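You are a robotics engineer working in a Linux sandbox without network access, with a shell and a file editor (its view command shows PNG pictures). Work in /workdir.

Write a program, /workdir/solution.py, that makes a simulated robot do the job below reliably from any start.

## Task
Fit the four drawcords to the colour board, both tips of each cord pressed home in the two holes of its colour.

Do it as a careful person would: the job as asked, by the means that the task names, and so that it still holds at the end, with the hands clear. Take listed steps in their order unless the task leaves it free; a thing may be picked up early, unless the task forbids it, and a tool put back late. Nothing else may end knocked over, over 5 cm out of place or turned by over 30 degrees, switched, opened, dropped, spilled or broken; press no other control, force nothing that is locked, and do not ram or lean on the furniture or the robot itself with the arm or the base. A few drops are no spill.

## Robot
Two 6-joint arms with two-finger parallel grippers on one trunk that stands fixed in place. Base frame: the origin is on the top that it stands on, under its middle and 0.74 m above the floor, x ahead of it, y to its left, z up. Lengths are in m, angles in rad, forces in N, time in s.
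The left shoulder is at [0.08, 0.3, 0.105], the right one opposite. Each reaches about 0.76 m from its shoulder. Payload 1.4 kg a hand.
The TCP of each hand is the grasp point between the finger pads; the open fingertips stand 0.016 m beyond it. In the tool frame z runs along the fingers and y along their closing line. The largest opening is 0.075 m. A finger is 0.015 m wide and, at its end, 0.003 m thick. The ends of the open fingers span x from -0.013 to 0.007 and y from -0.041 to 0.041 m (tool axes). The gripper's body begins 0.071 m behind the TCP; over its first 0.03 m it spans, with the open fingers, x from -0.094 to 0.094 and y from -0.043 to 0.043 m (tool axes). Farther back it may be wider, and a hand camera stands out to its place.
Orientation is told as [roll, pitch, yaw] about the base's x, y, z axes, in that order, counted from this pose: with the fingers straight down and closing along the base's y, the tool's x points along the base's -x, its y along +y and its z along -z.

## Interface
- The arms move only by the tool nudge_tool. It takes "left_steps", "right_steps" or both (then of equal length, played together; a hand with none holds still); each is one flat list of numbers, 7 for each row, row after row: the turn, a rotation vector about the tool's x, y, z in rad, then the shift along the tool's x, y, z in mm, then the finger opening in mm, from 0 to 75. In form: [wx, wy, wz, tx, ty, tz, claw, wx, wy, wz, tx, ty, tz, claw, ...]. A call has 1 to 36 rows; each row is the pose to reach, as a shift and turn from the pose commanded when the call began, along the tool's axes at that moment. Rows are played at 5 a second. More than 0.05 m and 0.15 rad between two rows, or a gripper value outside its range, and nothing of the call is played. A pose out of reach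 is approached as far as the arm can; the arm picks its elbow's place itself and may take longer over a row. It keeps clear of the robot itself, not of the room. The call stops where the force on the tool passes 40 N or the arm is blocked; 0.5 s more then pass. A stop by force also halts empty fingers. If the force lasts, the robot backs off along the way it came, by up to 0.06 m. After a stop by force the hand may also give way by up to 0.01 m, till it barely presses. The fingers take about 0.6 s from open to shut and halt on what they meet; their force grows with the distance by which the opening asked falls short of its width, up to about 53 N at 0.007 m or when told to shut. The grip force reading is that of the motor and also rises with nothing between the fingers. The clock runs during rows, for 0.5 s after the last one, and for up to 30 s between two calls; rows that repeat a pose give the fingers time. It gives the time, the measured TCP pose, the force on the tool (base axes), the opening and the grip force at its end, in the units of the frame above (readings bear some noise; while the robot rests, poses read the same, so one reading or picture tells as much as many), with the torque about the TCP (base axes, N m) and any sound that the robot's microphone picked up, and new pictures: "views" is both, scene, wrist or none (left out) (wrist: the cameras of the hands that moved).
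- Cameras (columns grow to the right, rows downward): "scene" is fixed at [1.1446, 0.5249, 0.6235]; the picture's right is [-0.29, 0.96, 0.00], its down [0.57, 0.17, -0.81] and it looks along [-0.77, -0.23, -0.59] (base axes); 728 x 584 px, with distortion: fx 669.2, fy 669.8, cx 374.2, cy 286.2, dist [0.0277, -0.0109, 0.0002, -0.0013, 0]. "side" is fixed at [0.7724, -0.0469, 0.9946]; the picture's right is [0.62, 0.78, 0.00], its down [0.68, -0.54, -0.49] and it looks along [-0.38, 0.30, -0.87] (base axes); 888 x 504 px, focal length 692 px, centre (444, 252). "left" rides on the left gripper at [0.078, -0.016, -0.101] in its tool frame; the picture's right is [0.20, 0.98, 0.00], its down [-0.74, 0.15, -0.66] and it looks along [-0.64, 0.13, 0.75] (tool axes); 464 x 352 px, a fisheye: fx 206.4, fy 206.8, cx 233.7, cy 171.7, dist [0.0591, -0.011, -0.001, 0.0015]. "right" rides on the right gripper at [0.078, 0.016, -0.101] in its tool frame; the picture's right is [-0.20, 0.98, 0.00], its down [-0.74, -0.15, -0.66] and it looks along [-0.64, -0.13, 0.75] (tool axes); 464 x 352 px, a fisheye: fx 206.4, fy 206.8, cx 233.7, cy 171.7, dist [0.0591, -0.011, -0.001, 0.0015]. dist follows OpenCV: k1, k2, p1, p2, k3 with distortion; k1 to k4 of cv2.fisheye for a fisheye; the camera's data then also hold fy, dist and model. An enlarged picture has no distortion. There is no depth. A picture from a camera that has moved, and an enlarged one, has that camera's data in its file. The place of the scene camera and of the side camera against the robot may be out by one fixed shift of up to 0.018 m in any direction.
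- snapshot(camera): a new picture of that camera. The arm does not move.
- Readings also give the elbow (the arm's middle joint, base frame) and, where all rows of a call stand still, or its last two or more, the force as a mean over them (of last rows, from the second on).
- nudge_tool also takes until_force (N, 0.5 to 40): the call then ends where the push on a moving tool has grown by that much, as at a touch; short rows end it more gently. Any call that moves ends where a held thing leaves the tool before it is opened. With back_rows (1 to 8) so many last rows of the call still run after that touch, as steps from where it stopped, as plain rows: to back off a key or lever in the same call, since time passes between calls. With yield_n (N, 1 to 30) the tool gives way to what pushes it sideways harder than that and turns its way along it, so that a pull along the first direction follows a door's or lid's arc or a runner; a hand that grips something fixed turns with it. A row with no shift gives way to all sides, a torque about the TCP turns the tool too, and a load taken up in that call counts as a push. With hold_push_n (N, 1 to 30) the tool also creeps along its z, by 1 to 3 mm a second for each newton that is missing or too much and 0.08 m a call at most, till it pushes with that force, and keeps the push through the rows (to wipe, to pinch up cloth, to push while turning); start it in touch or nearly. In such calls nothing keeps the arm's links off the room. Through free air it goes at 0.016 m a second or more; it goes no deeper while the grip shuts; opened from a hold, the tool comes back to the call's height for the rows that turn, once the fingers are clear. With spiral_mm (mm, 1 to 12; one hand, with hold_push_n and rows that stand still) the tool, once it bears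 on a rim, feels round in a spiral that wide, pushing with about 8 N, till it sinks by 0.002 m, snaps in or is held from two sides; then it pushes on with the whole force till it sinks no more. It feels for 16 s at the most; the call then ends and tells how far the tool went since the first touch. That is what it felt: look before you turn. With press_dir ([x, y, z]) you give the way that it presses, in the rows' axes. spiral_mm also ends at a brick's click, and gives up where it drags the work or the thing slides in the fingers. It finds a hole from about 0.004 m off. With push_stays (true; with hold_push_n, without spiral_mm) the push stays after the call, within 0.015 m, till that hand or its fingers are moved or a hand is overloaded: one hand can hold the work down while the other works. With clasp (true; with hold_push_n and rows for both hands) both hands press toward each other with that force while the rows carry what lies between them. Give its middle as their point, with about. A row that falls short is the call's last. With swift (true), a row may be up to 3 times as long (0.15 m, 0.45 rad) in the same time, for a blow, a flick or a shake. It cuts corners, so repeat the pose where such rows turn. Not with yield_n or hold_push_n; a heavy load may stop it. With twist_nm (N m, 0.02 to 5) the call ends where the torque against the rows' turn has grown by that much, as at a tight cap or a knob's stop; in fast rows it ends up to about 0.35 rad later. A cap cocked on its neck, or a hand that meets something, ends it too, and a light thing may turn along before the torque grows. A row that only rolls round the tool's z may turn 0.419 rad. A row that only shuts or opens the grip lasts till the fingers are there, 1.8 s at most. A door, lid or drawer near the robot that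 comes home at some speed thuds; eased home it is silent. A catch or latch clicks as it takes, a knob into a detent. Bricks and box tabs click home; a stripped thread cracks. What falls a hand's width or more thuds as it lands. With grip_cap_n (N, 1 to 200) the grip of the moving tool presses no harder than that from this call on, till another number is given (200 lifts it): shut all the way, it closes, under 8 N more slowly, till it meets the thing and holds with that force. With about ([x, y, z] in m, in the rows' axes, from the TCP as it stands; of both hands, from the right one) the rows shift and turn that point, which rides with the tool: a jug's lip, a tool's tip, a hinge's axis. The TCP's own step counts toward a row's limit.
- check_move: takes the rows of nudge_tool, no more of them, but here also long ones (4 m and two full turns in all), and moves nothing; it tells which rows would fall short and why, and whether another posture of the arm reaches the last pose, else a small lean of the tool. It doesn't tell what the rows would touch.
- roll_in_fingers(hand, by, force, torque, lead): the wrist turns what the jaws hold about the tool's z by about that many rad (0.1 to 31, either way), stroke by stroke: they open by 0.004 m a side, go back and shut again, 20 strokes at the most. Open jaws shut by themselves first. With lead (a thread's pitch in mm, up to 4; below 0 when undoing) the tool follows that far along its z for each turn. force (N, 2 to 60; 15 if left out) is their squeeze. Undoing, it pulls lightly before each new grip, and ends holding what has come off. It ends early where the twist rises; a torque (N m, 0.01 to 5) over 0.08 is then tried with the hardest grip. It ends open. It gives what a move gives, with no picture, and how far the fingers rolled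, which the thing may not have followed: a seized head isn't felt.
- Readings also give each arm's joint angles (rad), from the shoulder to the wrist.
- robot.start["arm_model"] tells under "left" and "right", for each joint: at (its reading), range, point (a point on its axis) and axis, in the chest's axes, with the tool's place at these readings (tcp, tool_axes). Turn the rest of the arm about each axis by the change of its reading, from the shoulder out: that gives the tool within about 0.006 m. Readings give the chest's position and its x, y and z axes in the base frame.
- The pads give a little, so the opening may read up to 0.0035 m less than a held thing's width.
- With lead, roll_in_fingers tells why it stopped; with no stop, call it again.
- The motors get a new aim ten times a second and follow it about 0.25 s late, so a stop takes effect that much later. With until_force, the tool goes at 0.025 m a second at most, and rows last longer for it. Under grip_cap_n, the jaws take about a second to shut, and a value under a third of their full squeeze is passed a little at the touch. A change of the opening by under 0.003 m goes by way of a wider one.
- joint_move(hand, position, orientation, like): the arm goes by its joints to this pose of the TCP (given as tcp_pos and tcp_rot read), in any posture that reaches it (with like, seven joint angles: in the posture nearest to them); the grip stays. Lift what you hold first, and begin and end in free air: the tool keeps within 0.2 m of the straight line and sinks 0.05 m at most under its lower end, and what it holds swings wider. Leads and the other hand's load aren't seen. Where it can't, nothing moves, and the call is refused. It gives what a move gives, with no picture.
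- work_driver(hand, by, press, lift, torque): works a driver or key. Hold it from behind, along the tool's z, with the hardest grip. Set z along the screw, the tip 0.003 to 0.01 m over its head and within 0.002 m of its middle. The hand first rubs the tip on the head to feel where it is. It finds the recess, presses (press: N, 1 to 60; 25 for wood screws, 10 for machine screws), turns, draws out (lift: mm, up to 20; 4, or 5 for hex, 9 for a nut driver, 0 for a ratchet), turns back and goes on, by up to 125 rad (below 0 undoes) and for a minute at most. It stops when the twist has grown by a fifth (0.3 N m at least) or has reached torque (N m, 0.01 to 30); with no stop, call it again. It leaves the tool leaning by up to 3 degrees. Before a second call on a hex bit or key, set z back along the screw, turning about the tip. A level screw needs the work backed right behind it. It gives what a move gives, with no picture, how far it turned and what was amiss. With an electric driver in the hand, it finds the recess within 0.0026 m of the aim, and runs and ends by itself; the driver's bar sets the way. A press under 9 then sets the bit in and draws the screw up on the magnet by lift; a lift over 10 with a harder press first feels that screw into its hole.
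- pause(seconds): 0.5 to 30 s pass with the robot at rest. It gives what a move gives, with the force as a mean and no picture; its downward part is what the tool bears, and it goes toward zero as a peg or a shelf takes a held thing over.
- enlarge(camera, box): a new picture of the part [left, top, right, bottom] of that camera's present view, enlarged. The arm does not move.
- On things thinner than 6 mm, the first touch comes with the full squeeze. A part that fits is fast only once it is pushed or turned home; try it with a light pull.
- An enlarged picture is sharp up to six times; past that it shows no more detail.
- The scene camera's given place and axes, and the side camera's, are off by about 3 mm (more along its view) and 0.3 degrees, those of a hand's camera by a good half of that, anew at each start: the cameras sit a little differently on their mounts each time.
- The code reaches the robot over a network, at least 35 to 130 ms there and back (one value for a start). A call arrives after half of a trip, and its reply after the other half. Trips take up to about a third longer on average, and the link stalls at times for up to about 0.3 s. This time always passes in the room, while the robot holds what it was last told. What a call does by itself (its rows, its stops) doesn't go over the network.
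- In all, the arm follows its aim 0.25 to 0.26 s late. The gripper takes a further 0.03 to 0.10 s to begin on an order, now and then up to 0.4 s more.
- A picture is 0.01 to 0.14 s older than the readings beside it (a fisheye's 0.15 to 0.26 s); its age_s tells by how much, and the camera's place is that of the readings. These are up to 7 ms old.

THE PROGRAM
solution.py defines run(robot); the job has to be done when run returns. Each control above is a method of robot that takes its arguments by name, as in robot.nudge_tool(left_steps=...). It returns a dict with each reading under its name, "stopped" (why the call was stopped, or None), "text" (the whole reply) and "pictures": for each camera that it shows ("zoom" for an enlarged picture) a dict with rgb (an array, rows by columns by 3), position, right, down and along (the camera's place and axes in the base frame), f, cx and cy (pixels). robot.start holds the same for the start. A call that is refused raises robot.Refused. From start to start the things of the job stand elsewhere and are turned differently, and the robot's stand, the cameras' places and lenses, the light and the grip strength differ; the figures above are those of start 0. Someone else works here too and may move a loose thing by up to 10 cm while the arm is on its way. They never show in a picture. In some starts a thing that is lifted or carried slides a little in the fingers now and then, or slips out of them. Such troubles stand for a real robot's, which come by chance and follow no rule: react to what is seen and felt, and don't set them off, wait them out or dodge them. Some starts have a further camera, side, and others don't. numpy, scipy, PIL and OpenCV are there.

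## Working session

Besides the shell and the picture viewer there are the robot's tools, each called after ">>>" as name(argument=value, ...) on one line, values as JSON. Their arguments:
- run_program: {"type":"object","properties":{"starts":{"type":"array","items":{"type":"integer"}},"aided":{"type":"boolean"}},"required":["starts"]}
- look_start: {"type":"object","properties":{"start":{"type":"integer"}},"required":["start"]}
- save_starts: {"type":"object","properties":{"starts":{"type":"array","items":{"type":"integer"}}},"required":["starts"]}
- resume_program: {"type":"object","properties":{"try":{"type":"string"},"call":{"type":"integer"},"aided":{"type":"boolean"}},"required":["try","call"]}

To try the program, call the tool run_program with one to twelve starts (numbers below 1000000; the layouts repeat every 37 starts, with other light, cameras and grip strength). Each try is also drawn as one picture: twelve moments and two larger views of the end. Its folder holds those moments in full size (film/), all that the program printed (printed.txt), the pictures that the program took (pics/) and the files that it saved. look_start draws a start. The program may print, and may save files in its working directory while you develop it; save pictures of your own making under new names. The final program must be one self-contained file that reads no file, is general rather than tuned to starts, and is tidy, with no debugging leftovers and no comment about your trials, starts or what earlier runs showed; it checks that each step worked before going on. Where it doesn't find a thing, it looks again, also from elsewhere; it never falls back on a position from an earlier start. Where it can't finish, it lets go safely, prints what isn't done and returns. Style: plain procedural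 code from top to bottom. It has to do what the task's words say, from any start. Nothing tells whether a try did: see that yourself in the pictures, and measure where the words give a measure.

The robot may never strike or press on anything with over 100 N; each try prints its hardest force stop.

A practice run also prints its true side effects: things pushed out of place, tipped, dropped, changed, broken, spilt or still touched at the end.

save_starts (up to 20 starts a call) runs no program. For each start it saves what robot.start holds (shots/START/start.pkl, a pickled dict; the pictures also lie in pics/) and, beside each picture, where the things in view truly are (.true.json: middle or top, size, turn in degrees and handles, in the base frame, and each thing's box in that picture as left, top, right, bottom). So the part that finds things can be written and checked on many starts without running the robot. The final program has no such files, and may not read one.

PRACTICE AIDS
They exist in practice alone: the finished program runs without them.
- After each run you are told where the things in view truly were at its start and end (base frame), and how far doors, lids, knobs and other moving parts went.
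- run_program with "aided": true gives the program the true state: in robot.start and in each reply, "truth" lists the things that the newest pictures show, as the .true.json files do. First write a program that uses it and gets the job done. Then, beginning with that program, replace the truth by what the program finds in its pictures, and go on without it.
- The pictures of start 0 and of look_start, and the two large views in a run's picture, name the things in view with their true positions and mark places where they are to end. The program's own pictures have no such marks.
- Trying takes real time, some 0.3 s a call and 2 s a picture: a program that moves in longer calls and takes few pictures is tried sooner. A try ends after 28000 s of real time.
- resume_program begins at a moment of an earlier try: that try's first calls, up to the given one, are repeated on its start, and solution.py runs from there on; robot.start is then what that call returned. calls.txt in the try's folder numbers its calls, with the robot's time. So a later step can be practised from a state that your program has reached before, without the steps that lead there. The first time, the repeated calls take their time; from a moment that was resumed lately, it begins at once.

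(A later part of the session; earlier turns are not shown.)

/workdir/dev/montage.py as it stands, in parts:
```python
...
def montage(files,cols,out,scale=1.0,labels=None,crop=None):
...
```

```bash
cd /workdir && cat src/p6_tips.py src/p7_start.py src/p8_task.py
```

```text
# ---------------------------------------------------------------- finding tips

def outlines():
    """A tip's outline, shrunk and grown a little, for each whole degree between its axis and the sight line."""
    slant = np.arange(91)[:, None, None] * DEG
    normal = np.arange(72)[:, None] * 5 * DEG
    middle = PROFILE[:, 0] - BODY_MIDDLE
    support = (middle * np.sin(slant) * np.cos(normal) + PROFILE[:, 1] * np.hypot(np.cos(slant) * np.cos(normal), np.sin(normal))).max(2)
    around = np.arange(-14, 15) * 11 * DEG
    facing = np.maximum(np.cos(normal - around), 1e-6)
    radii = [((support[..., None] + offset) / facing).min(1) for offset in (-.0009, .0009)]
    return [r[..., None] * heading(around)[:, :2] for r in radii]


BODY_MIDDLE = -.004
INSIDE, OUTSIDE = outlines()


def colour_mask(view, colour):
    """Where the view shows this colour, apart from the marks printed on the board and the tips seated in it."""
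    mask = (view['label'] == colour + 1).astype(np.float32)
    a, b = HOLES[2 * colour], HOLES[2 * colour + 1]
    rim = heading(np.arange(24) * 15 * DEG) * (RING + .001)
    bar = np.array([.0022, 0, 0])
    shapes = [a + rim, b + rim, np.array([a + bar, b + bar, b - bar, a - bar])]
    shapes += [np.r_[HOLES[k] + rim / 2, HOLES[k] + rim * .45 + UP * .023] for k in S.seated if k // 2 == colour]
    for shape in shapes:
        cv2.fillPoly(mask, [cv2.convexHull(np.rint(project(view, shape) * 8).astype(np.int32))], 0, shift=3)
    return mask


def blurred(view, image, place, width):
    sigma = max(.4, width * view['f'] / np.linalg.norm(place - view['position']))
    return cv2.GaussianBlur(image.astype(np.float32), (0, 0), sigma)


def silhouette(view, own, pale, centres, axes):
    """For poses of a tip: how much of the outline the view contradicts, and how much it confirms."""
    middle = centres + BODY_MIDDLE * axes
    sight = unit(middle - view['position'])
    across = unit(np.cross(sight, axes))
    plane = np.stack([np.cross(across, sight), across], 1)
    slant = np.rint(np.arccos(np.minimum(abs((sight * axes).sum(1)), 1)) / DEG).astype(int)
    stub = centres[:, None] + axes[:, None] * np.array([[-.0185], [-.02], [-.022]])
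    inside = project(view, np.concatenate([middle[:, None] + INSIDE[slant] @ plane, stub], 1))
    outside = project(view, middle[:, None] + OUTSIDE[slant] @ plane)
    return sample(pale, inside).mean(1) + sample(own, outside).mean(1), sample(own, inside).mean(1)


def resting(centres, axes):
    """A cost for tips that float or sink in, and a slight one for any that do not lie flat."""
    flat = np.sqrt(np.maximum(1 - axes[:, 2] ** 2, 0))
    gaps = [centres[:, 2] + along * axes[:, 2] - radius * flat - surface(centres + along * axes)
            for along, radius in ((PIN_END - .001, .002), (SHOULDER, .006), (-.008, .006), (-.016, .0036))]
    gap = np.min(gaps, 0)
    return .1 * np.log1p((gap / np.where(gap < 0, .001, .003)) ** 2) + .02 * np.log1p((axes[:, 2] / .15) ** 2)


def near_to(centre, axis, shift=.003, angle=.15):
    """A cost for tips that are far from a given pose."""
    return lambda centres, axes: .03 * (np.log1p((((centres - centre) / shift) ** 2).sum(1)) + (((axes - axis) / angle) ** 2).sum(1))


def fit_tip(views, colour, centre, axis=None, prior=None):
    """The pose of a tip near a place that suits the views best, by a shrinking random search.

    Each view may be out by about its 'doubt'; that shift is searched for as well.
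    """
    random = np.random.default_rng(0)
    images = [(v, blurred(v, colour_mask(v, colour), centre, .0006), blurred(v, v['pale'], centre, .0006)) for v in views]
    shifts = np.zeros((len(views), 3))
    centres = np.tile(centre, (400 if axis is None else 1, 1))
    axes = unit(random.normal(size=centres.shape)) if axis is None else axis[None]
    if axis is None:
        axes[::2] = unit(axes[::2] * [1, 1, 0])
        centres = centres - BODY_MIDDLE * axes
    for step in np.geomspace(1.5, .05, 20):
        wrong, right = np.transpose([silhouette(*image, centres + shift, axes) for image, shift in zip(images, shifts)], (1, 0, 2))
        cost = (wrong - .3 * right).sum(0) + (prior(centres, axes) if prior else 0)
        best = np.argsort(cost)[:12]
        tip = SimpleNamespace(colour=colour, centre=centres[best[0]], axis=axes[best[0]], cost=cost[best[0]],
                              wrong=wrong[:, best[0]], right=right[:, best[0]], views=views, shifts=shifts)
        for i, image in enumerate(images if step < .8 and len(images) > 1 else []):
            doubt = views[i]['doubt']
            tries = shifts[i] + np.linspace(0, .7 * doubt, 40)[:, None] * random.normal(size=(40, 3))
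            wrong, right = silhouette(*image, tip.centre + tries, np.tile(tip.axis, (40, 1)))
            shifts[i] = tries[np.argmin(wrong - .3 * right + .03 * ((tries / doubt) ** 2).sum(1))]
        middles, axes = (centres + BODY_MIDDLE * axes)[best], axes[best]
        parent = random.integers(len(best), size=240)
        size = step * random.uniform(.2, 1, (240, 1))
        flip = np.where(random.random((240, 1)) < .2 * (axis is None), -1, 1)
        axes = np.r_[axes, unit(flip * axes[parent] + .25 * size * random.normal(size=(240, 3)))]
        centres = np.r_[middles, middles[parent] + .002 * size * random.normal(size=(240, 3))] - BODY_MIDDLE * axes
    return tip


def convincing(tip):
    shown = tip.right > .4
    return tip.right.max() > .55 and tip.wrong[shown].mean() < .3 and tip.wrong.max() < .6


def seen_in_depth(tip):
    """Whether two views show the tip from directions far enough apart to fix its pose."""
    sights = np.array([unit(v['position'] - tip.centre) for v, right in zip(tip.views, tip.right) if right > .5])
    return len(sights) > 1 and (sights @ sights.T).min() < np.cos(25 * DEG)


def find_tips(views, colour, places):
    """Loose tips of a colour whose bodies lie at or near some of these places, the clearest first."""
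    for k in S.seated:
        places = places[np.linalg.norm(places - HOLES[k] - UP * .012, axis=1) > .013]
    middle, score, tips = np.median(places, 0), 0, []
    for view in views:
        own = colour_mask(view, colour)
        blobs = blurred(view, own - .3 * view['pale'], middle, .003) - .6 * blurred(view, own, middle, .011)
        score = score + sample(blobs, project(view, places))
    places, score = places[score > .25], score[score > .25]
    for _ in range(6):
        if not len(score):
            break
        place = places[score.argmax()]
        tip = fit_tip(views, colour, place, prior=resting)
        if convincing(tip) and all(np.linalg.norm(tip.centre - t.centre) > .011 for t in tips):
            tips.append(tip)
        keep = np.linalg.norm(places - place, axis=1) > .016
        places, score = places[keep], score[keep]
    return sorted(tips, key=lambda t: t.cost)


# ---------------------------------------------------------------- getting to know the place

def find_board():
    """Search the fixed cameras' pictures for the board; lift and swing the arm aside if it is hidden."""
    for swing in (0, .7, -.7):
        if swing:
            play([within_range(np.array([swing, -.1, 1.6, 1., np.pi / 2, 0]))])
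        cameras = [c for c in ('scene', 'side', 'left') if c in S.robot.start['pictures']]
        for camera in cameras:
            score, S.board = search_board(S.robot.snapshot(camera=camera)['pictures'][camera])
            if score > 4.5:
                return True
    return False


def survey():
    """Look at the board from all round, which calibrates the arm, and chart the table from those views."""
    p, R = hand()
    go([within_range(motor_angles(p * [1, 1, 0] + UP * .2, turn(R[:, 1], .3) @ R))], rest=0)
    sights = []
    for ahead, aside, height, azimuth, lean in ((-.03, 0, .17, 0, 15), (-.08, -.13, .17, -45, 15), (-.03, 0, .14, 65, -50),
                                                (.06, 0, .14, 65, -35), (.08, .05, .13, 5, 25), (.03, .1, .16, -50, -50),
                                                (-.03, .01, .14, -75, -50), (.05, -.05, .13, -45, 25), (-.1, 0, .2, 0, 35)):
        out = outward(np.zeros(3))
        pose = turn(UP, out) @ [ahead, aside, height], leaning(out + azimuth * DEG, lean * DEG)
        go([within_range(motor_angles(*pose))], rest=3)
        sights.append((hand_view(), S.q, S.slack))
        if len(sights) == 2:
            views = fixed_views()
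    for view, q, slack in sights:
        position, axes = camera_pose(q, slack)
        views.append(dict(view, position=position, axes=axes))
    chart_table(views + fixed_views())
    return len(S.sights) >= 5


def begin(robot):
    S.robot, S.opening, S.adrift, S.snapped = robot, .024, False, False
    S.calibration, S.sights, S.placed, S.seated = np.zeros(19), [], {}, set()
    S.lag, S.error = np.array([LAG, -LAG]), np.zeros(3)
    load_arm(robot.start)


# ---------------------------------------------------------------- looking for a cord

def close_views(place, radius):
    """Enlarged views of a place from the fixed cameras and, if it is near, from the hand's."""
    views = fixed_views() + [v for v in [hand_view()] if np.linalg.norm(v['position'] - place) < .33]
    return [zoom for zoom in (enlarged(view, place, radius) for view in views) if zoom]


def viewpoint(place, earlier=()):
    """Motor angles from which the hand's camera looks down on a place, from a side not yet used."""
    azimuth, lean, distance = combinations(np.arange(-90, 91, 15) * DEG, np.r_[-60:-25:10, 0:35:10] * DEG, [.22, .27, .32])
    R = leaning(outward(place) + azimuth, lean)
    sight = R @ unit(np.array([-.45, .1, .89]))
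    p = place - sight * distance[:, None] - R @ S.mount[0]
    q = motor_angles(p, R)
    rigid, among = clearances(p, R, S.opening)
    cost = 10 * (spare(q) < .04) + 10 * (rigid < .04) + 60 * among + 3 * distance + sight[:, 2] + .1 * abs(q - S.q).sum(1)
    for position in earlier:
        cost += 3 * np.maximum(sight @ unit(place - position) - .8, 0) / .2
    return within_range(q[cost.argmin()])


def stand_back(swing=0.):
    """Draw the arm up and back, out of the cameras' way."""
    out = outward(np.zeros(3))
    travel(within_range(motor_angles(turn(UP, out) @ [-.13, swing, .23], leaning(out + 3 * swing, 25 * DEG))))


def examine(colour, place):
    """The loose tips of a colour round a place, looked at from more sides until their poses are sure."""
    span = np.arange(-.054, .055, .003)
    places = np.stack(combinations(span + place[0], span + place[1], np.arange(.006, .07, .003)), 1)
    places = places[abs(places[:, 2] - surface(places) - .017) < .015]
    views, eyes, tips = [], [], []
    for look in range(4):
        if look:
            travel(viewpoint(place, eyes))
        views = [v for v in views if v['camera'] == 'left'] + close_views(place, .06)
        eyes = [v['position'] for v in views if v['camera'] == 'left']
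        tips = find_tips(views, colour, places) if views else []
        D_tips('examine', views, tips)  #D
        sure = [t for t in tips if seen_in_depth(t) or (t.centre[2] < .009 and abs(t.axis[2]) < .2 and loose_ends(colour) == 2)]
        if sure or (look and not tips):
            return sure
    return tips


def loose_ends(colour):
    return 2 - len(S.seated & {2 * colour, 2 * colour + 1})


def locate(colour):
    """The loose tips of a cord. Looks by the board if one end is in, then with the fixed cameras, then all round."""
    if loose_ends(colour) == 1:
        hole = next(k for k in S.seated if k // 2 == colour)
        tips = examine(colour, HOLES[hole] * [1, .4, 1] + UP * .01)
        if tips:
            return tips
    table = table_grid()[S.open_table > -.03]
    table[:, 2] = surface(table) + .006
    out = outward(np.zeros(3))
    rounds = [('back', 0), ('back', .13), ('back', -.13)]
    rounds += [('over', turn(UP, out) @ [*xy, 0]) for xy in ((0, 0), (-.1, -.2), (.15, -.1), (.22, .1), (0, .2), (-.15, -.05))]
    for how, where in rounds:
        if how == 'back':
            stand_back(where)
            found = [tip for view in fixed_views() for tip in find_tips([view], colour, table)]
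        else:
            travel(viewpoint(where))
            found = find_tips([hand_view()], colour, table[np.linalg.norm(table - where, axis=1) < .18])
        found.sort(key=lambda tip: tip.cost)
        D_tips('rough', [], found)  #D
        for _ in range(2):
            group = [tip for tip in found if np.linalg.norm(tip.centre - found[0].centre) < .07]
            tips = examine(colour, np.mean([tip.centre for tip in group], 0)) if group else []
            if tips:
                return tips[:loose_ends(colour)]
            found = [tip for tip in found if not any(tip is other for other in group)]
    return []


# ---------------------------------------------------------------- gripping

def grips(centre, axis, radius, slants, standing=False):
    """Reachable, clear tool poses that take a round thing between the pads, with a cost for each.

    slants bounds the angle from the fingers to the thing's axis; it is positive where the axis runs
    off to the side away from the camera.
    """
    azimuth, lean, tilt = combinations(np.arctan2(axis[1], axis[0]) + np.arange(0, 360, 10) * DEG,
                                       np.arange(-50, 51, 5) * DEG, np.arange(-30, 31, 10) * DEG)
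    R = turn(UP, azimuth) @ turn([1, 0, 0], tilt) @ turn([0, 1, 0], -lean) @ np.diag([-1., 1, -1])
    local = axis @ R
    slant, skew = np.arctan2(-local[:, 0], local[:, 2]), abs(np.arcsin(local[:, 1]))
    keep = (slant > slants[0]) & (slant < slants[1]) & (skew < (22 if standing else 11) * DEG)
    R, slant, skew, tilt = R[keep], slant[keep], skew[keep], tilt[keep]
    p = grip_place(centre, axis, radius, R, slant)
    back = -R[:, :, 2] if standing else UP + 0 * p
    room = np.minimum(spare(motor_angles(p, R)), spare(motor_angles(p + .035 * back, R)))
    cost = 6 * skew ** 2 + (.3 if standing else 3) * tilt ** 2 + np.maximum(.2 - room, 0)
    return SimpleNamespace(p=p, R=R, back=back, slant=slant, cost=np.where(room > .03, cost, np.inf))


def grip_place(centre, axis, radius, R, slant):
    """The TCP that puts the pads on the back of a tip's straight part, or on a cord, the fingertips just off the ground."""
    along = np.interp(slant, [34 * DEG, 39 * DEG, 55 * DEG, 70 * DEG], [-.006, -.0085, -.0085, -.003]) * (radius > .003)
    p = centre + along[:, None] * axis - R @ PAD
    corners = p[:, None] + np.array([[x, y, .016] for x in (-.005, .007) for y in (-radius, radius)]) @ R.transpose(0, 2, 1)
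    return p + UP * np.clip(surface(centre) + .0005 - corners[..., 2].min(1), 0, .012)[:, None]


def weigh_room(options, colour):
    """Add to the costs of grips what stands in their way."""
    ok = np.isfinite(options.cost)
    for distance in (0, .018, .035) if ok.any() else ():
        rigid, among = clearances(options.p[ok] + distance * options.back[ok], options.R[ok], OPEN, colour)
        options.cost[ok] += np.where(rigid > .0015, 30 * np.maximum(.005 - rigid, 0) + 5 * among, np.inf)
    return options


def pick_option(options, tip):
    i = options.cost.argmin()
    return SimpleNamespace(tip=tip, **{name: values[i] for name, values in vars(options).items()})


def fitting_grip(tips):
    """The best grip from which one of these tips can go straight into a hole, or None."""
    found = []
    for tip in tips:
        options = weigh_room(grips(tip.centre, tip.axis, .006, (17 * DEG, 44 * DEG), tip.axis[2] < -.5), tip.colour)
        options.cost += 4 * (options.slant - 32 * DEG) ** 2
        if np.isfinite(options.cost).any():
            found.append(pick_option(options, tip))
    return min(found, key=lambda grip: grip.cost, default=None)


def take(grip, radius=.006):
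    """Go to a grip, look once more, and close the fingers. Gives the thing's middle and axis in tool axes, or None."""
    tip, R = grip.tip, grip.R
    S.opening = OPEN
    if not travel(motor_angles(grip.p + .035 * grip.back, R), but=tip.colour if tip.axis[2] < -.5 else None):
        return None
    centre, axis = tip.centre, tip.axis
    if radius > .003:
        stay = near_to(centre, axis)
        views = close_views(centre, .03)
        again = views and fit_tip(views, tip.colour, centre, axis, lambda c, a: stay(c, a) + resting(c, a))
        D_tips('again', views, [again] if views else [])  #D
        if not views or not convincing(again) or np.linalg.norm(again.centre - centre) > .012 or again.axis @ axis < .96:
            return None
        centre, axis = again.centre + again.shifts[-1] * (views[-1]['camera'] == 'left') - S.error, again.axis
    p = grip_place(centre, axis, radius, R[None], np.array([grip.slant]))[0]
    low = centre[2] - surface(centre) < .009
    straight(p + .014 * grip.back, R)
    straight(p - UP * .004 * low, R, .25)
    D_state('down', p)  #D
    width = set_fingers(0)
    D_state('shut', p)  #D
    if abs(width - 2 * radius + .001) > .0024:
        let_go(grip.back)
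        return None
    held, R = hand()
    if low:
        held[2] = p[2]
    axis = unit(axis @ R * [1, 0, 1])
    return SimpleNamespace(colour=tip.colour, centre=(centre - held) @ R * [1, 0, 1], axis=axis, width=width)


def still_held(held):
    return abs(S.reply['left_opening'] - held.width) < .002


def let_go(back):
    """Ease off, open the fingers a little and draw them away."""
    play([S.q + S.lag.mean(0)], .5)
    set_fingers(OPEN)
    p, R = hand()
    straight(p + .06 * back, R)


# ---------------------------------------------------------------- fitting a tip

def seating_pose(held, hole, azimuth=None):
    """The tool's axes and azimuth for pressing a held tip into a hole, or None. Stays near an azimuth if given."""
    slant = np.arctan2(-held.axis[0], held.axis[2])
    azimuths, slack = combinations(np.arange(-180, 180, 5) * DEG, np.array([0, 1.5, 3, 5]) * DEG)
    R = leaning(azimuths, slack - slant)
    p = HOLES[hole] - UP * (PIN_END - SHOULDER) - R @ (held.centre + PIN_END * held.axis)
    room = np.minimum(spare(motor_angles(p, R)), spare(motor_angles(p + UP * .06, R)) + .03)
    rigid, among = clearances(p, R, OPEN, hole // 2)
    cost = 100 * np.maximum(.004 - rigid, 0) + 10 * among + 2 * slack + 20 * slack ** 2 + np.maximum(.25 - room, 0)
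    if azimuth is not None:
        cost += .3 * (1 - np.cos(azimuths - azimuth))
    cost[(room < .03) | (rigid < -.003)] = np.inf
    i = cost.argmin()
    return SimpleNamespace(R=R[i], azimuth=azimuths[i], cost=cost[i], hole=hole) if np.isfinite(cost[i]) else None


def look_in_hand(held):
    """Measure how the tip sits in the fingers now. Tells whether it is there."""
    p, R = hand()
    views = close_views(p + R @ held.centre, .03)
    p, R = hand()
    p = p + S.error
    stay = near_to(p + R @ held.centre, R @ held.axis, .003, .1)
    tip = fit_tip(views, held.colour, p + R @ held.centre, R @ held.axis,
                  lambda c, a: stay(c, a) + .03 * (((c - p) @ R[:, 1] / .0012) ** 2 + (a @ R[:, 1] / .03) ** 2))
    D_tips('in hand', views, [tip], (held, p, R))  #D
    if tip.right.max() < .2 or tip.wrong.max() > .45:
        return False
    held.centre, held.axis = (tip.centre - p) @ R, tip.axis @ R
    return True


def pin_place(held):
    p, R = hand()
    return p + S.error + R @ (held.centre + PIN_END * held.axis)


def bring_pin(held, place, R, pace=.4):
    return straight(place - S.error - R @ (held.centre + PIN_END * held.axis), R, pace)


def press_home(held, hole, R):
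    """Set the pin over the hole, feel it in, and press till it snaps."""
    for height in (.015, .007, .004, .003, .003, .003):
        bring_pin(held, HOLES[hole] + UP * height, R)
        hand_view()
        D_pin('aim', held, hole)  #D
        if height < .005 and np.linalg.norm((pin_place(held) - HOLES[hole])[:2]) < .001:
            break
    tip = held.centre + PIN_END * held.axis
    lag = S.command - S.q
    home = motor_angles(HOLES[hole] - UP * (PIN_END - SHOULDER) - S.error - R @ tip, R)
    p, axes, _, _ = chain(home + errors().offset)
    per_newton = -jacobian(home + errors().offset, p + axes @ tip)[2] / STIFFNESS
    S.snapped = False
    for force in (2, 7, 13, 19, 25):
        if not play([home + lag + force * per_newton], .15):
            break
        depth = BOARD_TOP - pin_place(held)[2]
        D_pin(f'press {force}', held, hole)  #D
        if S.snapped or (force > 2 and depth < .002):
            break
    return S.snapped


def fit_held(held, hole, azimuth):
    """Carry a held tip to its hole and seat it there."""
    second = loose_ends(held.colour) == 1
    for attempt in range(3):
        pose = seating_pose(held, hole, azimuth)
        if pose is None:
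            return False
        beside = HOLES[hole] * [1, .45, 1] + UP * (.03 if second or attempt else .07)
        if attempt:
            bring_pin(held, pin_place(held) * [1, 1, 0] + UP * (BOARD_TOP + .02), hand()[1])
        goal = within_range(motor_angles(beside - pose.R @ (held.centre + PIN_END * held.axis), pose.R))
        travel(goal, 0 if second or attempt else .07, held.colour, .7)
        if not still_held(held) or not look_in_hand(held):
            return False
        azimuth = pose.azimuth
        pose = seating_pose(held, hole, azimuth)
        if pose is None:
            return False
        D_say('seating', hole, round(pose.azimuth / DEG), round(pose.cost, 2))  #D
        bring_pin(held, beside * [1, 1, 0] + UP * (BOARD_TOP + .02), pose.R)
        if press_home(held, hole, pose.R):
            return True
        play([S.q + S.lag.mean(0)], .5)
    return False


def fit_one(grip, tips):
    """Pick up a tip and seat it in a free hole of its colour."""
    colour = grip.tip.colour
    held = take(grip)
    if held is None:
        return
    p, R = hand()
    free = [k for k in (2 * colour, 2 * colour + 1) if k not in S.seated]
    azimuth = None
    if len(free) == 2:
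        side = sum((tip.centre - grip.tip.centre) @ R[:, 1] for tip in tips)
        poses = [pose for pose in (seating_pose(held, k) for k in free) if pose]
        poses.sort(key=lambda pose: pose.cost + .3 * np.sign(side * pose.R[1, 1] * HOLES[pose.hole, 1]))
        free = [pose.hole for pose in poses] or free
        straight(p + UP * .1, R, .7, 0)
    else:
        azimuth = np.arctan2(R[1, 2], R[0, 2])
        straight(p + UP * .025, R, .7, 0)
    seated = fit_held(held, free[0], azimuth)
    D_say('seated', seated, free[0])  #D
    if seated:
        S.seated.add(free[0])
    let_go(-hand()[1][:, 2])
```

```bash
cd /workdir && cat dev/log.py dev/e8.py dev/ld.py dev/montage.py; cat runs/014_start0/printed.txt; ls runs/014_start0 runs/014_start0/film
```

```text
import pickle,time
np.set_printoptions(precision=4,suppress=True,linewidth=200)
LOG=[];VIEWS=[]
class Spy:
    def __init__(s,r): s.r=r;s.start=r.start;s.Refused=r.Refused;s.n=0;s.truth={}
    def __getattr__(s,n):
        f=getattr(s.r,n)
        def g(**k):
            r=f(**k);s.n+=1;s.last=r
            return r
        return g
_play=play
def play(w,pace=1.,rest=2):
    q0=S.q;c0=S.command;ok=_play(w,pace,rest);r=S.reply
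    LOG.append(dict(kind='move',n=S.robot.n,q0=q0,c0=c0,q=S.q,c=S.command,F=r['left_force'],T=r['left_torque'],t=r['time_s'],text=r['text'],tag=getattr(S,'tag','')))
    x=[l for l in r['text'].split('\n') if not l.startswith(('left_','right_','chest','time','left joints'))]
    if x or not ok: print('   !',S.robot.n,r['time_s'],r['stopped'],[l[:160] for l in x])
    return ok
def keep(v,tag=''):
    if v is None: return
    VIEWS.append(dict({k:x for k,x in v.items() if k not in('label','pale')},tag=tag,q=S.q,slack=S.slack,n=S.robot.n));return v
def dump(name='log.pkl'):
    pickle.dump(dict(log=LOG,views=VIEWS,S={k:v for k,v in vars(S).items() if k not in('robot','reply')}),open(name,'wb'))
def toboard(c): return (np.array(c)-[.4375,.339,0])@turn(UP,np.pi/4)
def mm(x): return np.round(np.array(x)*1000,1).tolist()
PANELS=[]
def crop(v,im,P,r=.022,n=260):
    u=project(v,P);h=r*v['f']/np.linalg.norm(P-v['position']);M=np.array([[n/2/h,0,n/2-u[0]*n/2/h],[0,n/2/h,n/2-u[1]*n/2/h]])
    return cv2.warpAffine(im,M,(n,n)),M
def panel(v,t,sh,txt,n=200,r=.03):
    im,M=crop(v,v['rgb'],t.centre,r,n);c=t.centre+sh
    mid=c+BODY_MIDDLE*t.axis;s=unit(mid-v['position']);ac=unit(np.cross(s,t.axis));pl=np.stack([np.cross(ac,s),ac]);sl=int(round(np.arccos(min(1,abs(s@t.axis)))/DEG))
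    for u in project(v,mid+(INSIDE[sl]+OUTSIDE[sl])/2@pl): cv2.circle(im,tuple(np.rint(M@np.r_[u,1]).astype(int)),1,(255,255,0),-1)
    cv2.circle(im,tuple(np.rint(M@np.r_[project(v,c+PIN_END*t.axis),1]).astype(int)),2,(255,0,255),-1)
    cv2.putText(im,txt,(2,12),0,.42,(0,0,0),3);cv2.putText(im,txt,(2,12),0,.42,(255,255,255),1)
    return im[:,:,::-1].copy()
def D_say(*a): print(f"[{S.robot.n} {S.reply['time_s']:.0f}s]",*a)
def D_tips(tag,views,tips,extra=None):
    out=[]
    for t in tips[:3]:
        out.append(f"{COLOURS[t.colour][0]}{mm(t.centre)} az{np.arctan2(t.axis[1],t.axis[0])/DEG:.0f} tilt{np.arccos(-t.axis[2])/DEG:.0f} w{np.round(t.wrong,2)} r{np.round(t.right,2)}"+(f" sh{mm(t.shifts[-1])}" if tag in('again','in hand') else ''))
    if extra:
        h,p,R=extra;t=tips[0];a=t.axis@R;out.append(f"was {mm(h.centre)} {np.arctan2(-h.axis[0],h.axis[2])/DEG:.0f} now {mm((t.centre-p)@R)} {np.arctan2(-a[0],a[2])/DEG:.0f} {np.arcsin(a[1])/DEG:.0f}")
    D_say(tag,len(tips),' | '.join(out))
    for v in views: keep(v,tag)
    for t in tips[:2]:
        for v,sh in zip(views,t.shifts): PANELS.append(panel(v,t,sh,f"{S.robot.n} {tag} {v['camera']}"))
def D_state(tag,p): D_say(tag,mm(hand()[0]-p),'F',S.reply['left_force'],'open',S.reply['left_opening'])
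def D_pin(tag,held,hole): D_say(tag,mm(pin_place(held)-HOLES[hole]),'err',mm(S.error),'F',S.reply['left_force'],'open',S.reply['left_opening'])
def D_shot(tag,P=(0,0,.06),r=.16,cams=('scene','side')):
    for v in fixed_views():
        if v['camera'] in cams:
            z=enlarged(v,np.array(P),r)
            if z: im,_=crop(z,z['rgb'],np.array(P),r,400);cv2.putText(im,f"{S.robot.n} {tag}",(2,14),0,.5,(0,0,0),1);SHOTS.append(im[:,:,::-1].copy())
SHOTS=[]
def sheet(ims,cols,name,per):
    for k in range(0,len(ims),per):
        x=ims[k:k+per];x=x+[x[0]*0]*(-len(x)%cols);cv2.imwrite(f'{name}{k//per}.jpg',np.vstack([np.hstack(x[i:i+cols]) for i in range(0,len(x),cols)]))
def finish():
    sheet(PANELS,9,'fits',63);sheet(SHOTS,4,'shots',16)
    for v in VIEWS: v['rgb']=cv2.imencode('.jpg',v['rgb'],[1,97,cv2.IMWRITE_JPEG_SAMPLING_FACTOR,cv2.IMWRITE_JPEG_SAMPLING_FACTOR_444])[1]
    dump()
def run(robot):
    try:
        begin(Spy(robot));print(find_board(),survey())
        for colour in (1,0):
            for i in range(3):
                if not loose_ends(colour): break
                tips=locate(colour);grip=fitting_grip(tips)
                if grip is None: print('no grip');break
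                D_say('grip',round(grip.slant/DEG),round(grip.cost,2),np.round(grip.R[:,2],2))
                fit_one(grip,tips);D_shot('after')
    finally: finish()
import pickle,glob,time,sys,os
exec(''.join(open(f).read() for f in sorted(glob.glob('/workdir/src/p[1-8]*.py'))))
sys.path.insert(0,'/workdir/dev');from montage import montage
np.set_printoptions(precision=4,suppress=True,linewidth=200)
def load(run):
    D=pickle.load(open(f'/workdir/runs/{run}/log.pkl','rb'));vars(S).update(D['S']);return D
def toboard(c): return (np.array(c)-[.4375,.339,0])@turn(UP,np.pi/4)
def review(v): return make_view(v,v['position'],v['axes'],v['balance'])
def show(v,tips):
    im=v['rgb'].copy()
    for t in tips:
        mid=t.centre+BODY_MIDDLE*t.axis;s=unit(mid-v['position']);ac=unit(np.cross(s,t.axis));pl=np.stack([np.cross(ac,s),ac]);sl=int(round(np.arccos(abs(s@t.axis))/DEG))
        for u in project(v,mid+(INSIDE[sl]+OUTSIDE[sl])/2@pl): cv2.circle(im,tuple(np.rint(u).astype(int)),1,(255,255,0),-1)
        cv2.circle(im,tuple(np.rint(project(v,t.centre+PIN_END*t.axis)).astype(int)),2,(255,0,255),-1)
    return im
def err(t,T):
    g=min(T,key=lambda g:np.linalg.norm(toboard(g['centre'])-t.centre));a=heading(np.array((g['yaw']-135)*DEG))
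    d=(t.centre-toboard(g['centre']))*1e3
    return f"[{d@a:.1f} {d@np.cross(UP,a):.1f} {d[2]:.1f} {np.arccos(min(1,t.axis@a))/DEG:.0f}° w{t.wrong.max():.2f} r{t.right.min():.2f}]"
def crop(v,im,P,r=.022,n=260):
    u=project(v,P);h=r*v['f']/np.linalg.norm(P-v['position']);M=np.array([[n/2/h,0,n/2-u[0]*n/2/h],[0,n/2/h,n/2-u[1]*n/2/h]])
    return cv2.warpAffine(im,M,(n,n)),M
def panel(v,t,n=260,lab=False):
    im=v['rgb']
    if lab: im=np.array([[90,90,90],[0,200,0],[255,0,0],[0,0,255],[255,160,0]],np.uint8)[v['label']];im[v['pale']]=230
    im,M=crop(v,im,t.centre,n=n)
    mid=t.centre+BODY_MIDDLE*t.axis;s=unit(mid-v['position']);ac=unit(np.cross(s,t.axis));pl=np.stack([np.cross(ac,s),ac]);sl=int(round(np.arccos(abs(s@t.axis))/DEG))
    for O,c in((INSIDE,(255,255,0)),(OUTSIDE,(0,0,0))):
        for u in project(v,mid+O[sl]@pl): cv2.circle(im,tuple(np.rint(M@np.r_[u,1]).astype(int)),1,c,-1)
    cv2.circle(im,tuple(np.rint(M@np.r_[project(v,t.centre+PIN_END*t.axis),1]).astype(int)),3,(255,0,255),-1)
    return im[:,:,::-1].copy()
def grid(rows,out='/workdir/viz/m1.png'):
    W=max(sum(x.shape[1] for x in r) for r in rows)
    cv2.imwrite(out,np.vstack([np.hstack(r+[np.zeros((r[0].shape[0],W-sum(x.shape[1] for x in r),3),np.uint8)]) for r in rows]))
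import sys,cv2,numpy as np
def montage(files,cols,out,scale=1.0,labels=None,crop=None):
    ims=[]
    for i,f in enumerate(files):
        im=cv2.imread(f) if isinstance(f,str) else f
        if crop: im=im[crop[1]:crop[3],crop[0]:crop[2]]
        if scale!=1: im=cv2.resize(im,None,fx=scale,fy=scale,interpolation=cv2.INTER_AREA if scale<1 else cv2.INTER_CUBIC)
        im=im.copy()
        lab=labels[i] if labels else (f.split('/')[-1] if isinstance(f,str) else str(i))
        cv2.putText(im,lab,(5,18),0,0.55,(0,0,0),3);cv2.putText(im,lab,(5,18),0,0.55,(0,255,255),1)
        ims.append(im)
    h=max(i.shape[0] for i in ims);w=max(i.shape[1] for i in ims)
    rows=(len(ims)+cols-1)//cols
    M=np.zeros((rows*h,cols*w,3),np.uint8)
    for i,im in enumerate(ims):
        r,c=divmod(i,cols);M[r*h:r*h+im.shape[0],c*w:c*w+im.shape[1]]=im
    cv2.imwrite(out,M)
if __name__=='__main__':
    montage(sys.argv[4:],int(sys.argv[2]),sys.argv[1],float(sys.argv[3]))
True True
[29 39s] rough 4 r[-227.2, -144.8, 6.4] az-94 tilt87 w[0.1] r[0.84] | r[-226.9, -145.0, 6.3] az-87 tilt92 w[0.12] r[0.89] | r[-269.1, -143.0, 6.3] az-93 tilt88 w[0.12] r[0.86]
[34 39s] examine 3 r[-226.4, -145.3, 6.0] az-92 tilt90 w[0.13 0.11] r[0.93 0.86] | r[-268.1, -143.5, 6.1] az-92 tilt90 w[0.13 0.13] r[0.93 0.87] | r[-220.9, -156.0, 36.9] az-93 tilt91 w[0.08 0.1 ] r[0.82 0.81]
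[34 39s] grip 40 0.12 [-0.03 -0.77 -0.64]
[41 44s] again 1 r[-226.3, -145.8, 6.5] az-91 tilt90 w[0.13 0.11 0.1 ] r[0.93 0.86 0.77] sh[-0.0, -1.5, 1.2]
[43 48s] down [1.6, -2.0, 4.8] F [-2.7, 2.1, 6.3] open 0.0245
[44 50s] shut [0.0, -4.0, 3.9] F [-0.8, 1.0, 4.5] open 0.0111
[52 58s] in hand 1 r[-27.7, -21.0, 109.5] az-161 tilt3 w[0.24 0.15 0.16] r[0.37 0.13 0.14] sh[-0.0, -0.2, 0.0] | was [-0.6, 0.0, 14.3] 38 now [-0.9, 0.1, 9.9] 41 0
[52 58s] seating 2 20 0.33
[55 62s] aim [0.1, 1.9, 12.7] err [0.3, 1.1, -0.2] F [-2.6, 2.3, -0.2] open 0.011
[57 64s] aim [0.5, -0.7, 10.8] err [0.4, 0.3, 0.2] F [0.0, 0.1, 3.8] open 0.011
[59 65s] aim [1.9, -0.5, 10.5] err [0.5, 0.3, -0.1] F [-0.3, 0.5, 4.0] open 0.011
[61 66s] aim [2.0, -0.5, 10.2] err [0.5, 0.2, -0.2] F [-1.0, 0.1, 5.9] open 0.011
[63 68s] aim [2.0, -0.5, 10.2] err [0.4, 0.1, -0.1] F [-1.3, -0.5, 5.0] open 0.011
[65 69s] aim [1.9, -0.5, 10.1] err [0.4, -0.0, 0.5] F [-1.9, -0.9, 6.0] open 0.011
[66 71s] press 2 [1.1, -0.8, 9.0] err [0.4, -0.0, 0.5] F [-4.3, -1.6, 11.8] open 0.011
[67 73s] press 7 [1.2, 0.1, 8.3] err [0.4, -0.0, 0.5] F [-2.4, -2.6, 16.5] open 0.011
[76 79s] in hand 1 r[-24.8, -21.0, 64.6] az-164 tilt4 w[0.22 0.16 0.29] r[0.36 0.15 0.13] sh[0.1, -0.0, 0.0] | was [-0.9, 0.1, 9.9] 41 now [-1.1, -0.0, 9.8] 42 -0
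[76 79s] seating 2 20 0.35
[79 83s] aim [-0.8, -0.2, 12.9] err [0.1, 0.1, -0.3] F [-3.1, 3.0, 1.1] open 0.011
[81 84s] aim [0.8, -1.6, 10.0] err [-0.3, -0.1, -0.3] F [2.5, -1.1, 2.9] open 0.011
[83 86s] aim [0.9, -1.6, 9.8] err [0.3, 0.4, -0.1] F [-1.3, 0.7, 5.3] open 0.011
[85 87s] aim [0.9, -1.6, 9.8] err [0.2, 0.1, 0.1] F [-0.6, -0.4, 4.6] open 0.011
[87 88s] aim [0.9, -1.6, 9.8] err [0.2, 0.1, 0.1] F [-1.0, -0.3, 5.0] open 0.011
[89 90s] aim [0.9, -1.6, 9.8] err [0.2, 0.1, 0.1] F [-1.7, -0.4, 4.3] open 0.011
[90 92s] press 2 [0.9, -1.3, 8.6] err [0.2, 0.1, 0.1] F [-4.0, -3.0, 11.0] open 0.011
[91 94s] press 7 [0.6, -0.8, 7.7] err [0.2, 0.1, 0.1] F [-2.4, -3.8, 17.0] open 0.011
[100 99s] in hand 1 r[-24.6, -22.9, 67.5] az-163 tilt4 w[0.23 0.17 0.22] r[0.38 0.16 0.18] sh[0.0, -0.1, 0.0] | was [-1.1, -0.0, 9.8] 42 now [-0.6, 0.2, 9.0] 42 -0
[100 99s] seating 2 20 0.46
[103 103s] aim [0.1, 1.6, 11.7] err [-0.0, 0.2, -0.2] F [-3.6, 2.2, -0.5] open 0.011
[105 104s] aim [0.1, 1.5, 10.6] err [-0.0, 0.2, -0.3] F [-1.6, 0.4, 3.1] open 0.011
[107 105s] aim [0.4, 1.5, 10.5] err [0.4, 0.2, -0.0] F [0.0, -1.1, 5.0] open 0.011
[109 107s] aim [0.4, 1.4, 10.4] err [0.9, 0.6, 0.3] F [-1.7, -1.1, 5.2] open 0.011
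[111 108s] aim [0.9, 1.4, 10.4] err [0.2, -0.2, 0.5] F [-0.4, -1.3, 5.7] open 0.011
[113 110s] aim [1.4, 1.2, 10.3] err [-0.5, -0.5, 0.2] F [-0.9, -2.0, 5.3] open 0.011
[114 112s] press 2 [0.6, 0.9, 9.1] err [-0.5, -0.5, 0.2] F [-3.3, -3.6, 13.7] open 0.011
[115 114s] press 7 [0.4, 1.0, 8.0] err [-0.5, -0.5, 0.2] F [-4.4, -3.6, 17.8] open 0.011
[116 116s] seated False 2
[126 126s] rough 5 r[-72.7, -61.0, 28.2] az-143 tilt89 w[0.1] r[0.86] | r[-142.7, -2.1, 6.2] az-123 tilt90 w[0.13] r[0.91] | r[-72.4, -59.9, 28.3] az-139 tilt89 w[0.11] r[0.78]
[131 126s] examine 3 r[-72.4, -60.5, 28.2] az-140 tilt91 w[0.1  0.14] r[0.94 0.87] | r[-124.4, -8.9, 19.2] az-144 tilt78 w[0.11 0.15] r[0.94 0.96] | r[-114.2, -13.7, 27.4] az-129 tilt87 w[0.12 0.48] r[0.91 0.48]
[131 126s] grip 41 0.28 [-0.49 -0.59 -0.64]
[138 132s] again 1 r[-72.2, -60.6, 28.2] az-140 tilt89 w[0.07 0.14 0.05] r[0.78 0.88 0.75] sh[0.1, -0.0, -0.0]
[140 136s] down [0.9, -0.5, -0.9] F [0.7, 2.1, 6.1] open 0.0239
[141 138s] shut [0.7, -0.7, -1.2] F [1.1, 1.5, 5.5] open 0.0109
[149 145s] in hand 1 r[-25.7, -22.3, 107.5] az-158 tilt3 w[0.13 0.03 0.23] r[0.69 0.16 0.41] sh[0.1, -0.6, 0.1] | was [-1.8, -0.0, 18.5] 39 now [-2.4, 1.5, 18.6] 42 -0
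[149 145s] seating 2 20 0.0
[152 150s] aim [0.0, 2.5, 11.3] err [-0.3, -0.2, -0.3] F [-2.6, 2.4, 0.3] open 0.0109
[154 151s] aim [0.1, 0.7, 5.0] err [-0.0, 0.4, -0.5] F [0.5, 0.0, 1.4] open 0.0109
[156 152s] aim [0.1, 0.9, 2.4] err [0.1, 0.5, -0.1] F [2.7, -2.0, -1.5] open 0.0109
[157 154s] press 2 [0.2, 0.5, -1.1] err [0.1, 0.5, -0.1] F [-2.1, 0.7, 2.5] open 0.0109
[158 156s] press 7 [-0.9, 0.1, -4.8] err [0.1, 0.5, -0.1] F [0.4, -0.7, 6.8] open 0.0109
   ! 159 158.4 None ['heard: snap']
[159 158s] press 13 [-1.1, 1.3, -10.0] err [0.1, 0.5, -0.1] F [2.2, -0.7, 10.8] open 0.0109
[159 158s] seated True 2
[172 164s] examine 0 
[179 171s] examine 0 
[182 175s] rough 2 r[-118.7, -4.6, 6.4] az-123 tilt88 w[0.26] r[0.92] | r[-149.4, 54.2, 6.3] az122 tilt89 w[0.28] r[0.68]
[188 175s] examine 1 r[-116.9, -7.8, 12.9] az-145 tilt45 w[0.47 0.1  0.08] r[0.48 0.93 0.98]
no grip
[191 179s] rough 4 g[64.0, -154.9, 6.0] az-74 tilt90 w[0.16] r[0.8] | g[64.7, -154.3, 7.1] az-67 tilt98 w[0.18] r[0.81] | g[104.8, -144.1, 6.2] az-74 tilt91 w[0.21] r[0.84]
[196 179s] examine 2 g[105.0, -144.4, 6.0] az-76 tilt90 w[0.17 0.14] r[0.87 0.85] | g[64.6, -155.1, 5.9] az-76 tilt90 w[0.16 0.15] r[0.87 0.82]
no grip
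runs/014_start0:
calls.txt
film
film.png
fits0.jpg
log.pkl
pics
printed.txt
shots0.jpg
solution.py

runs/014_start0/film:
00_0s.png
01_16s.png
02_34s.png
03_44s.png
04_64s.png
05_84s.png
06_99s.png
07_120s.png
08_140s.png
09_164s.png
10_175s.png
11_181s.png
```

View /workdir/runs/014_start0/film.png

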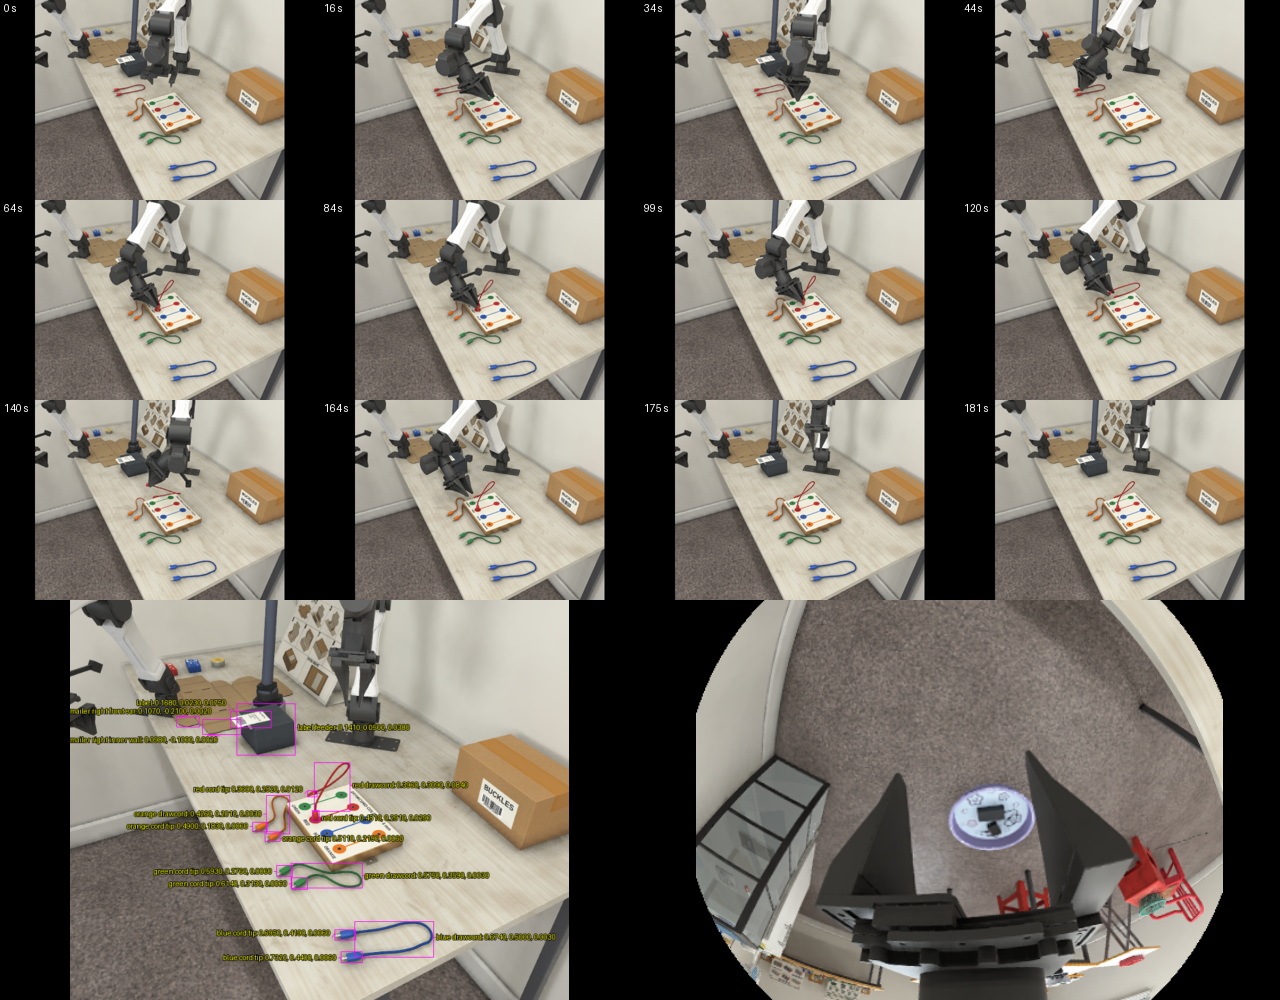

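View /workdir/runs/014_start0/fits0.jpg

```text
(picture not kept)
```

```bash
cd /workdir && python3 -c "
import sys;sys.path.insert(0,'dev')
from montage import montage
import cv2
d='runs/014_start0/film/'
print(cv2.imread(d+'04_64s.png').shape)
montage([d+f for f in ['03_44s.png','04_64s.png','06_99s.png','07_120s.png','08_140s.png','10_175s.png']],3,'viz/m1.png',2,crop=(200,150,500,420))
"; ls runs/014_start0/pics | head -5;  ls runs/014_start0/pics | wc -l
```

```text
(400, 640, 3)
000_left.json
000_left.png
000_right.json
000_right.png
000_scene.json
252
```

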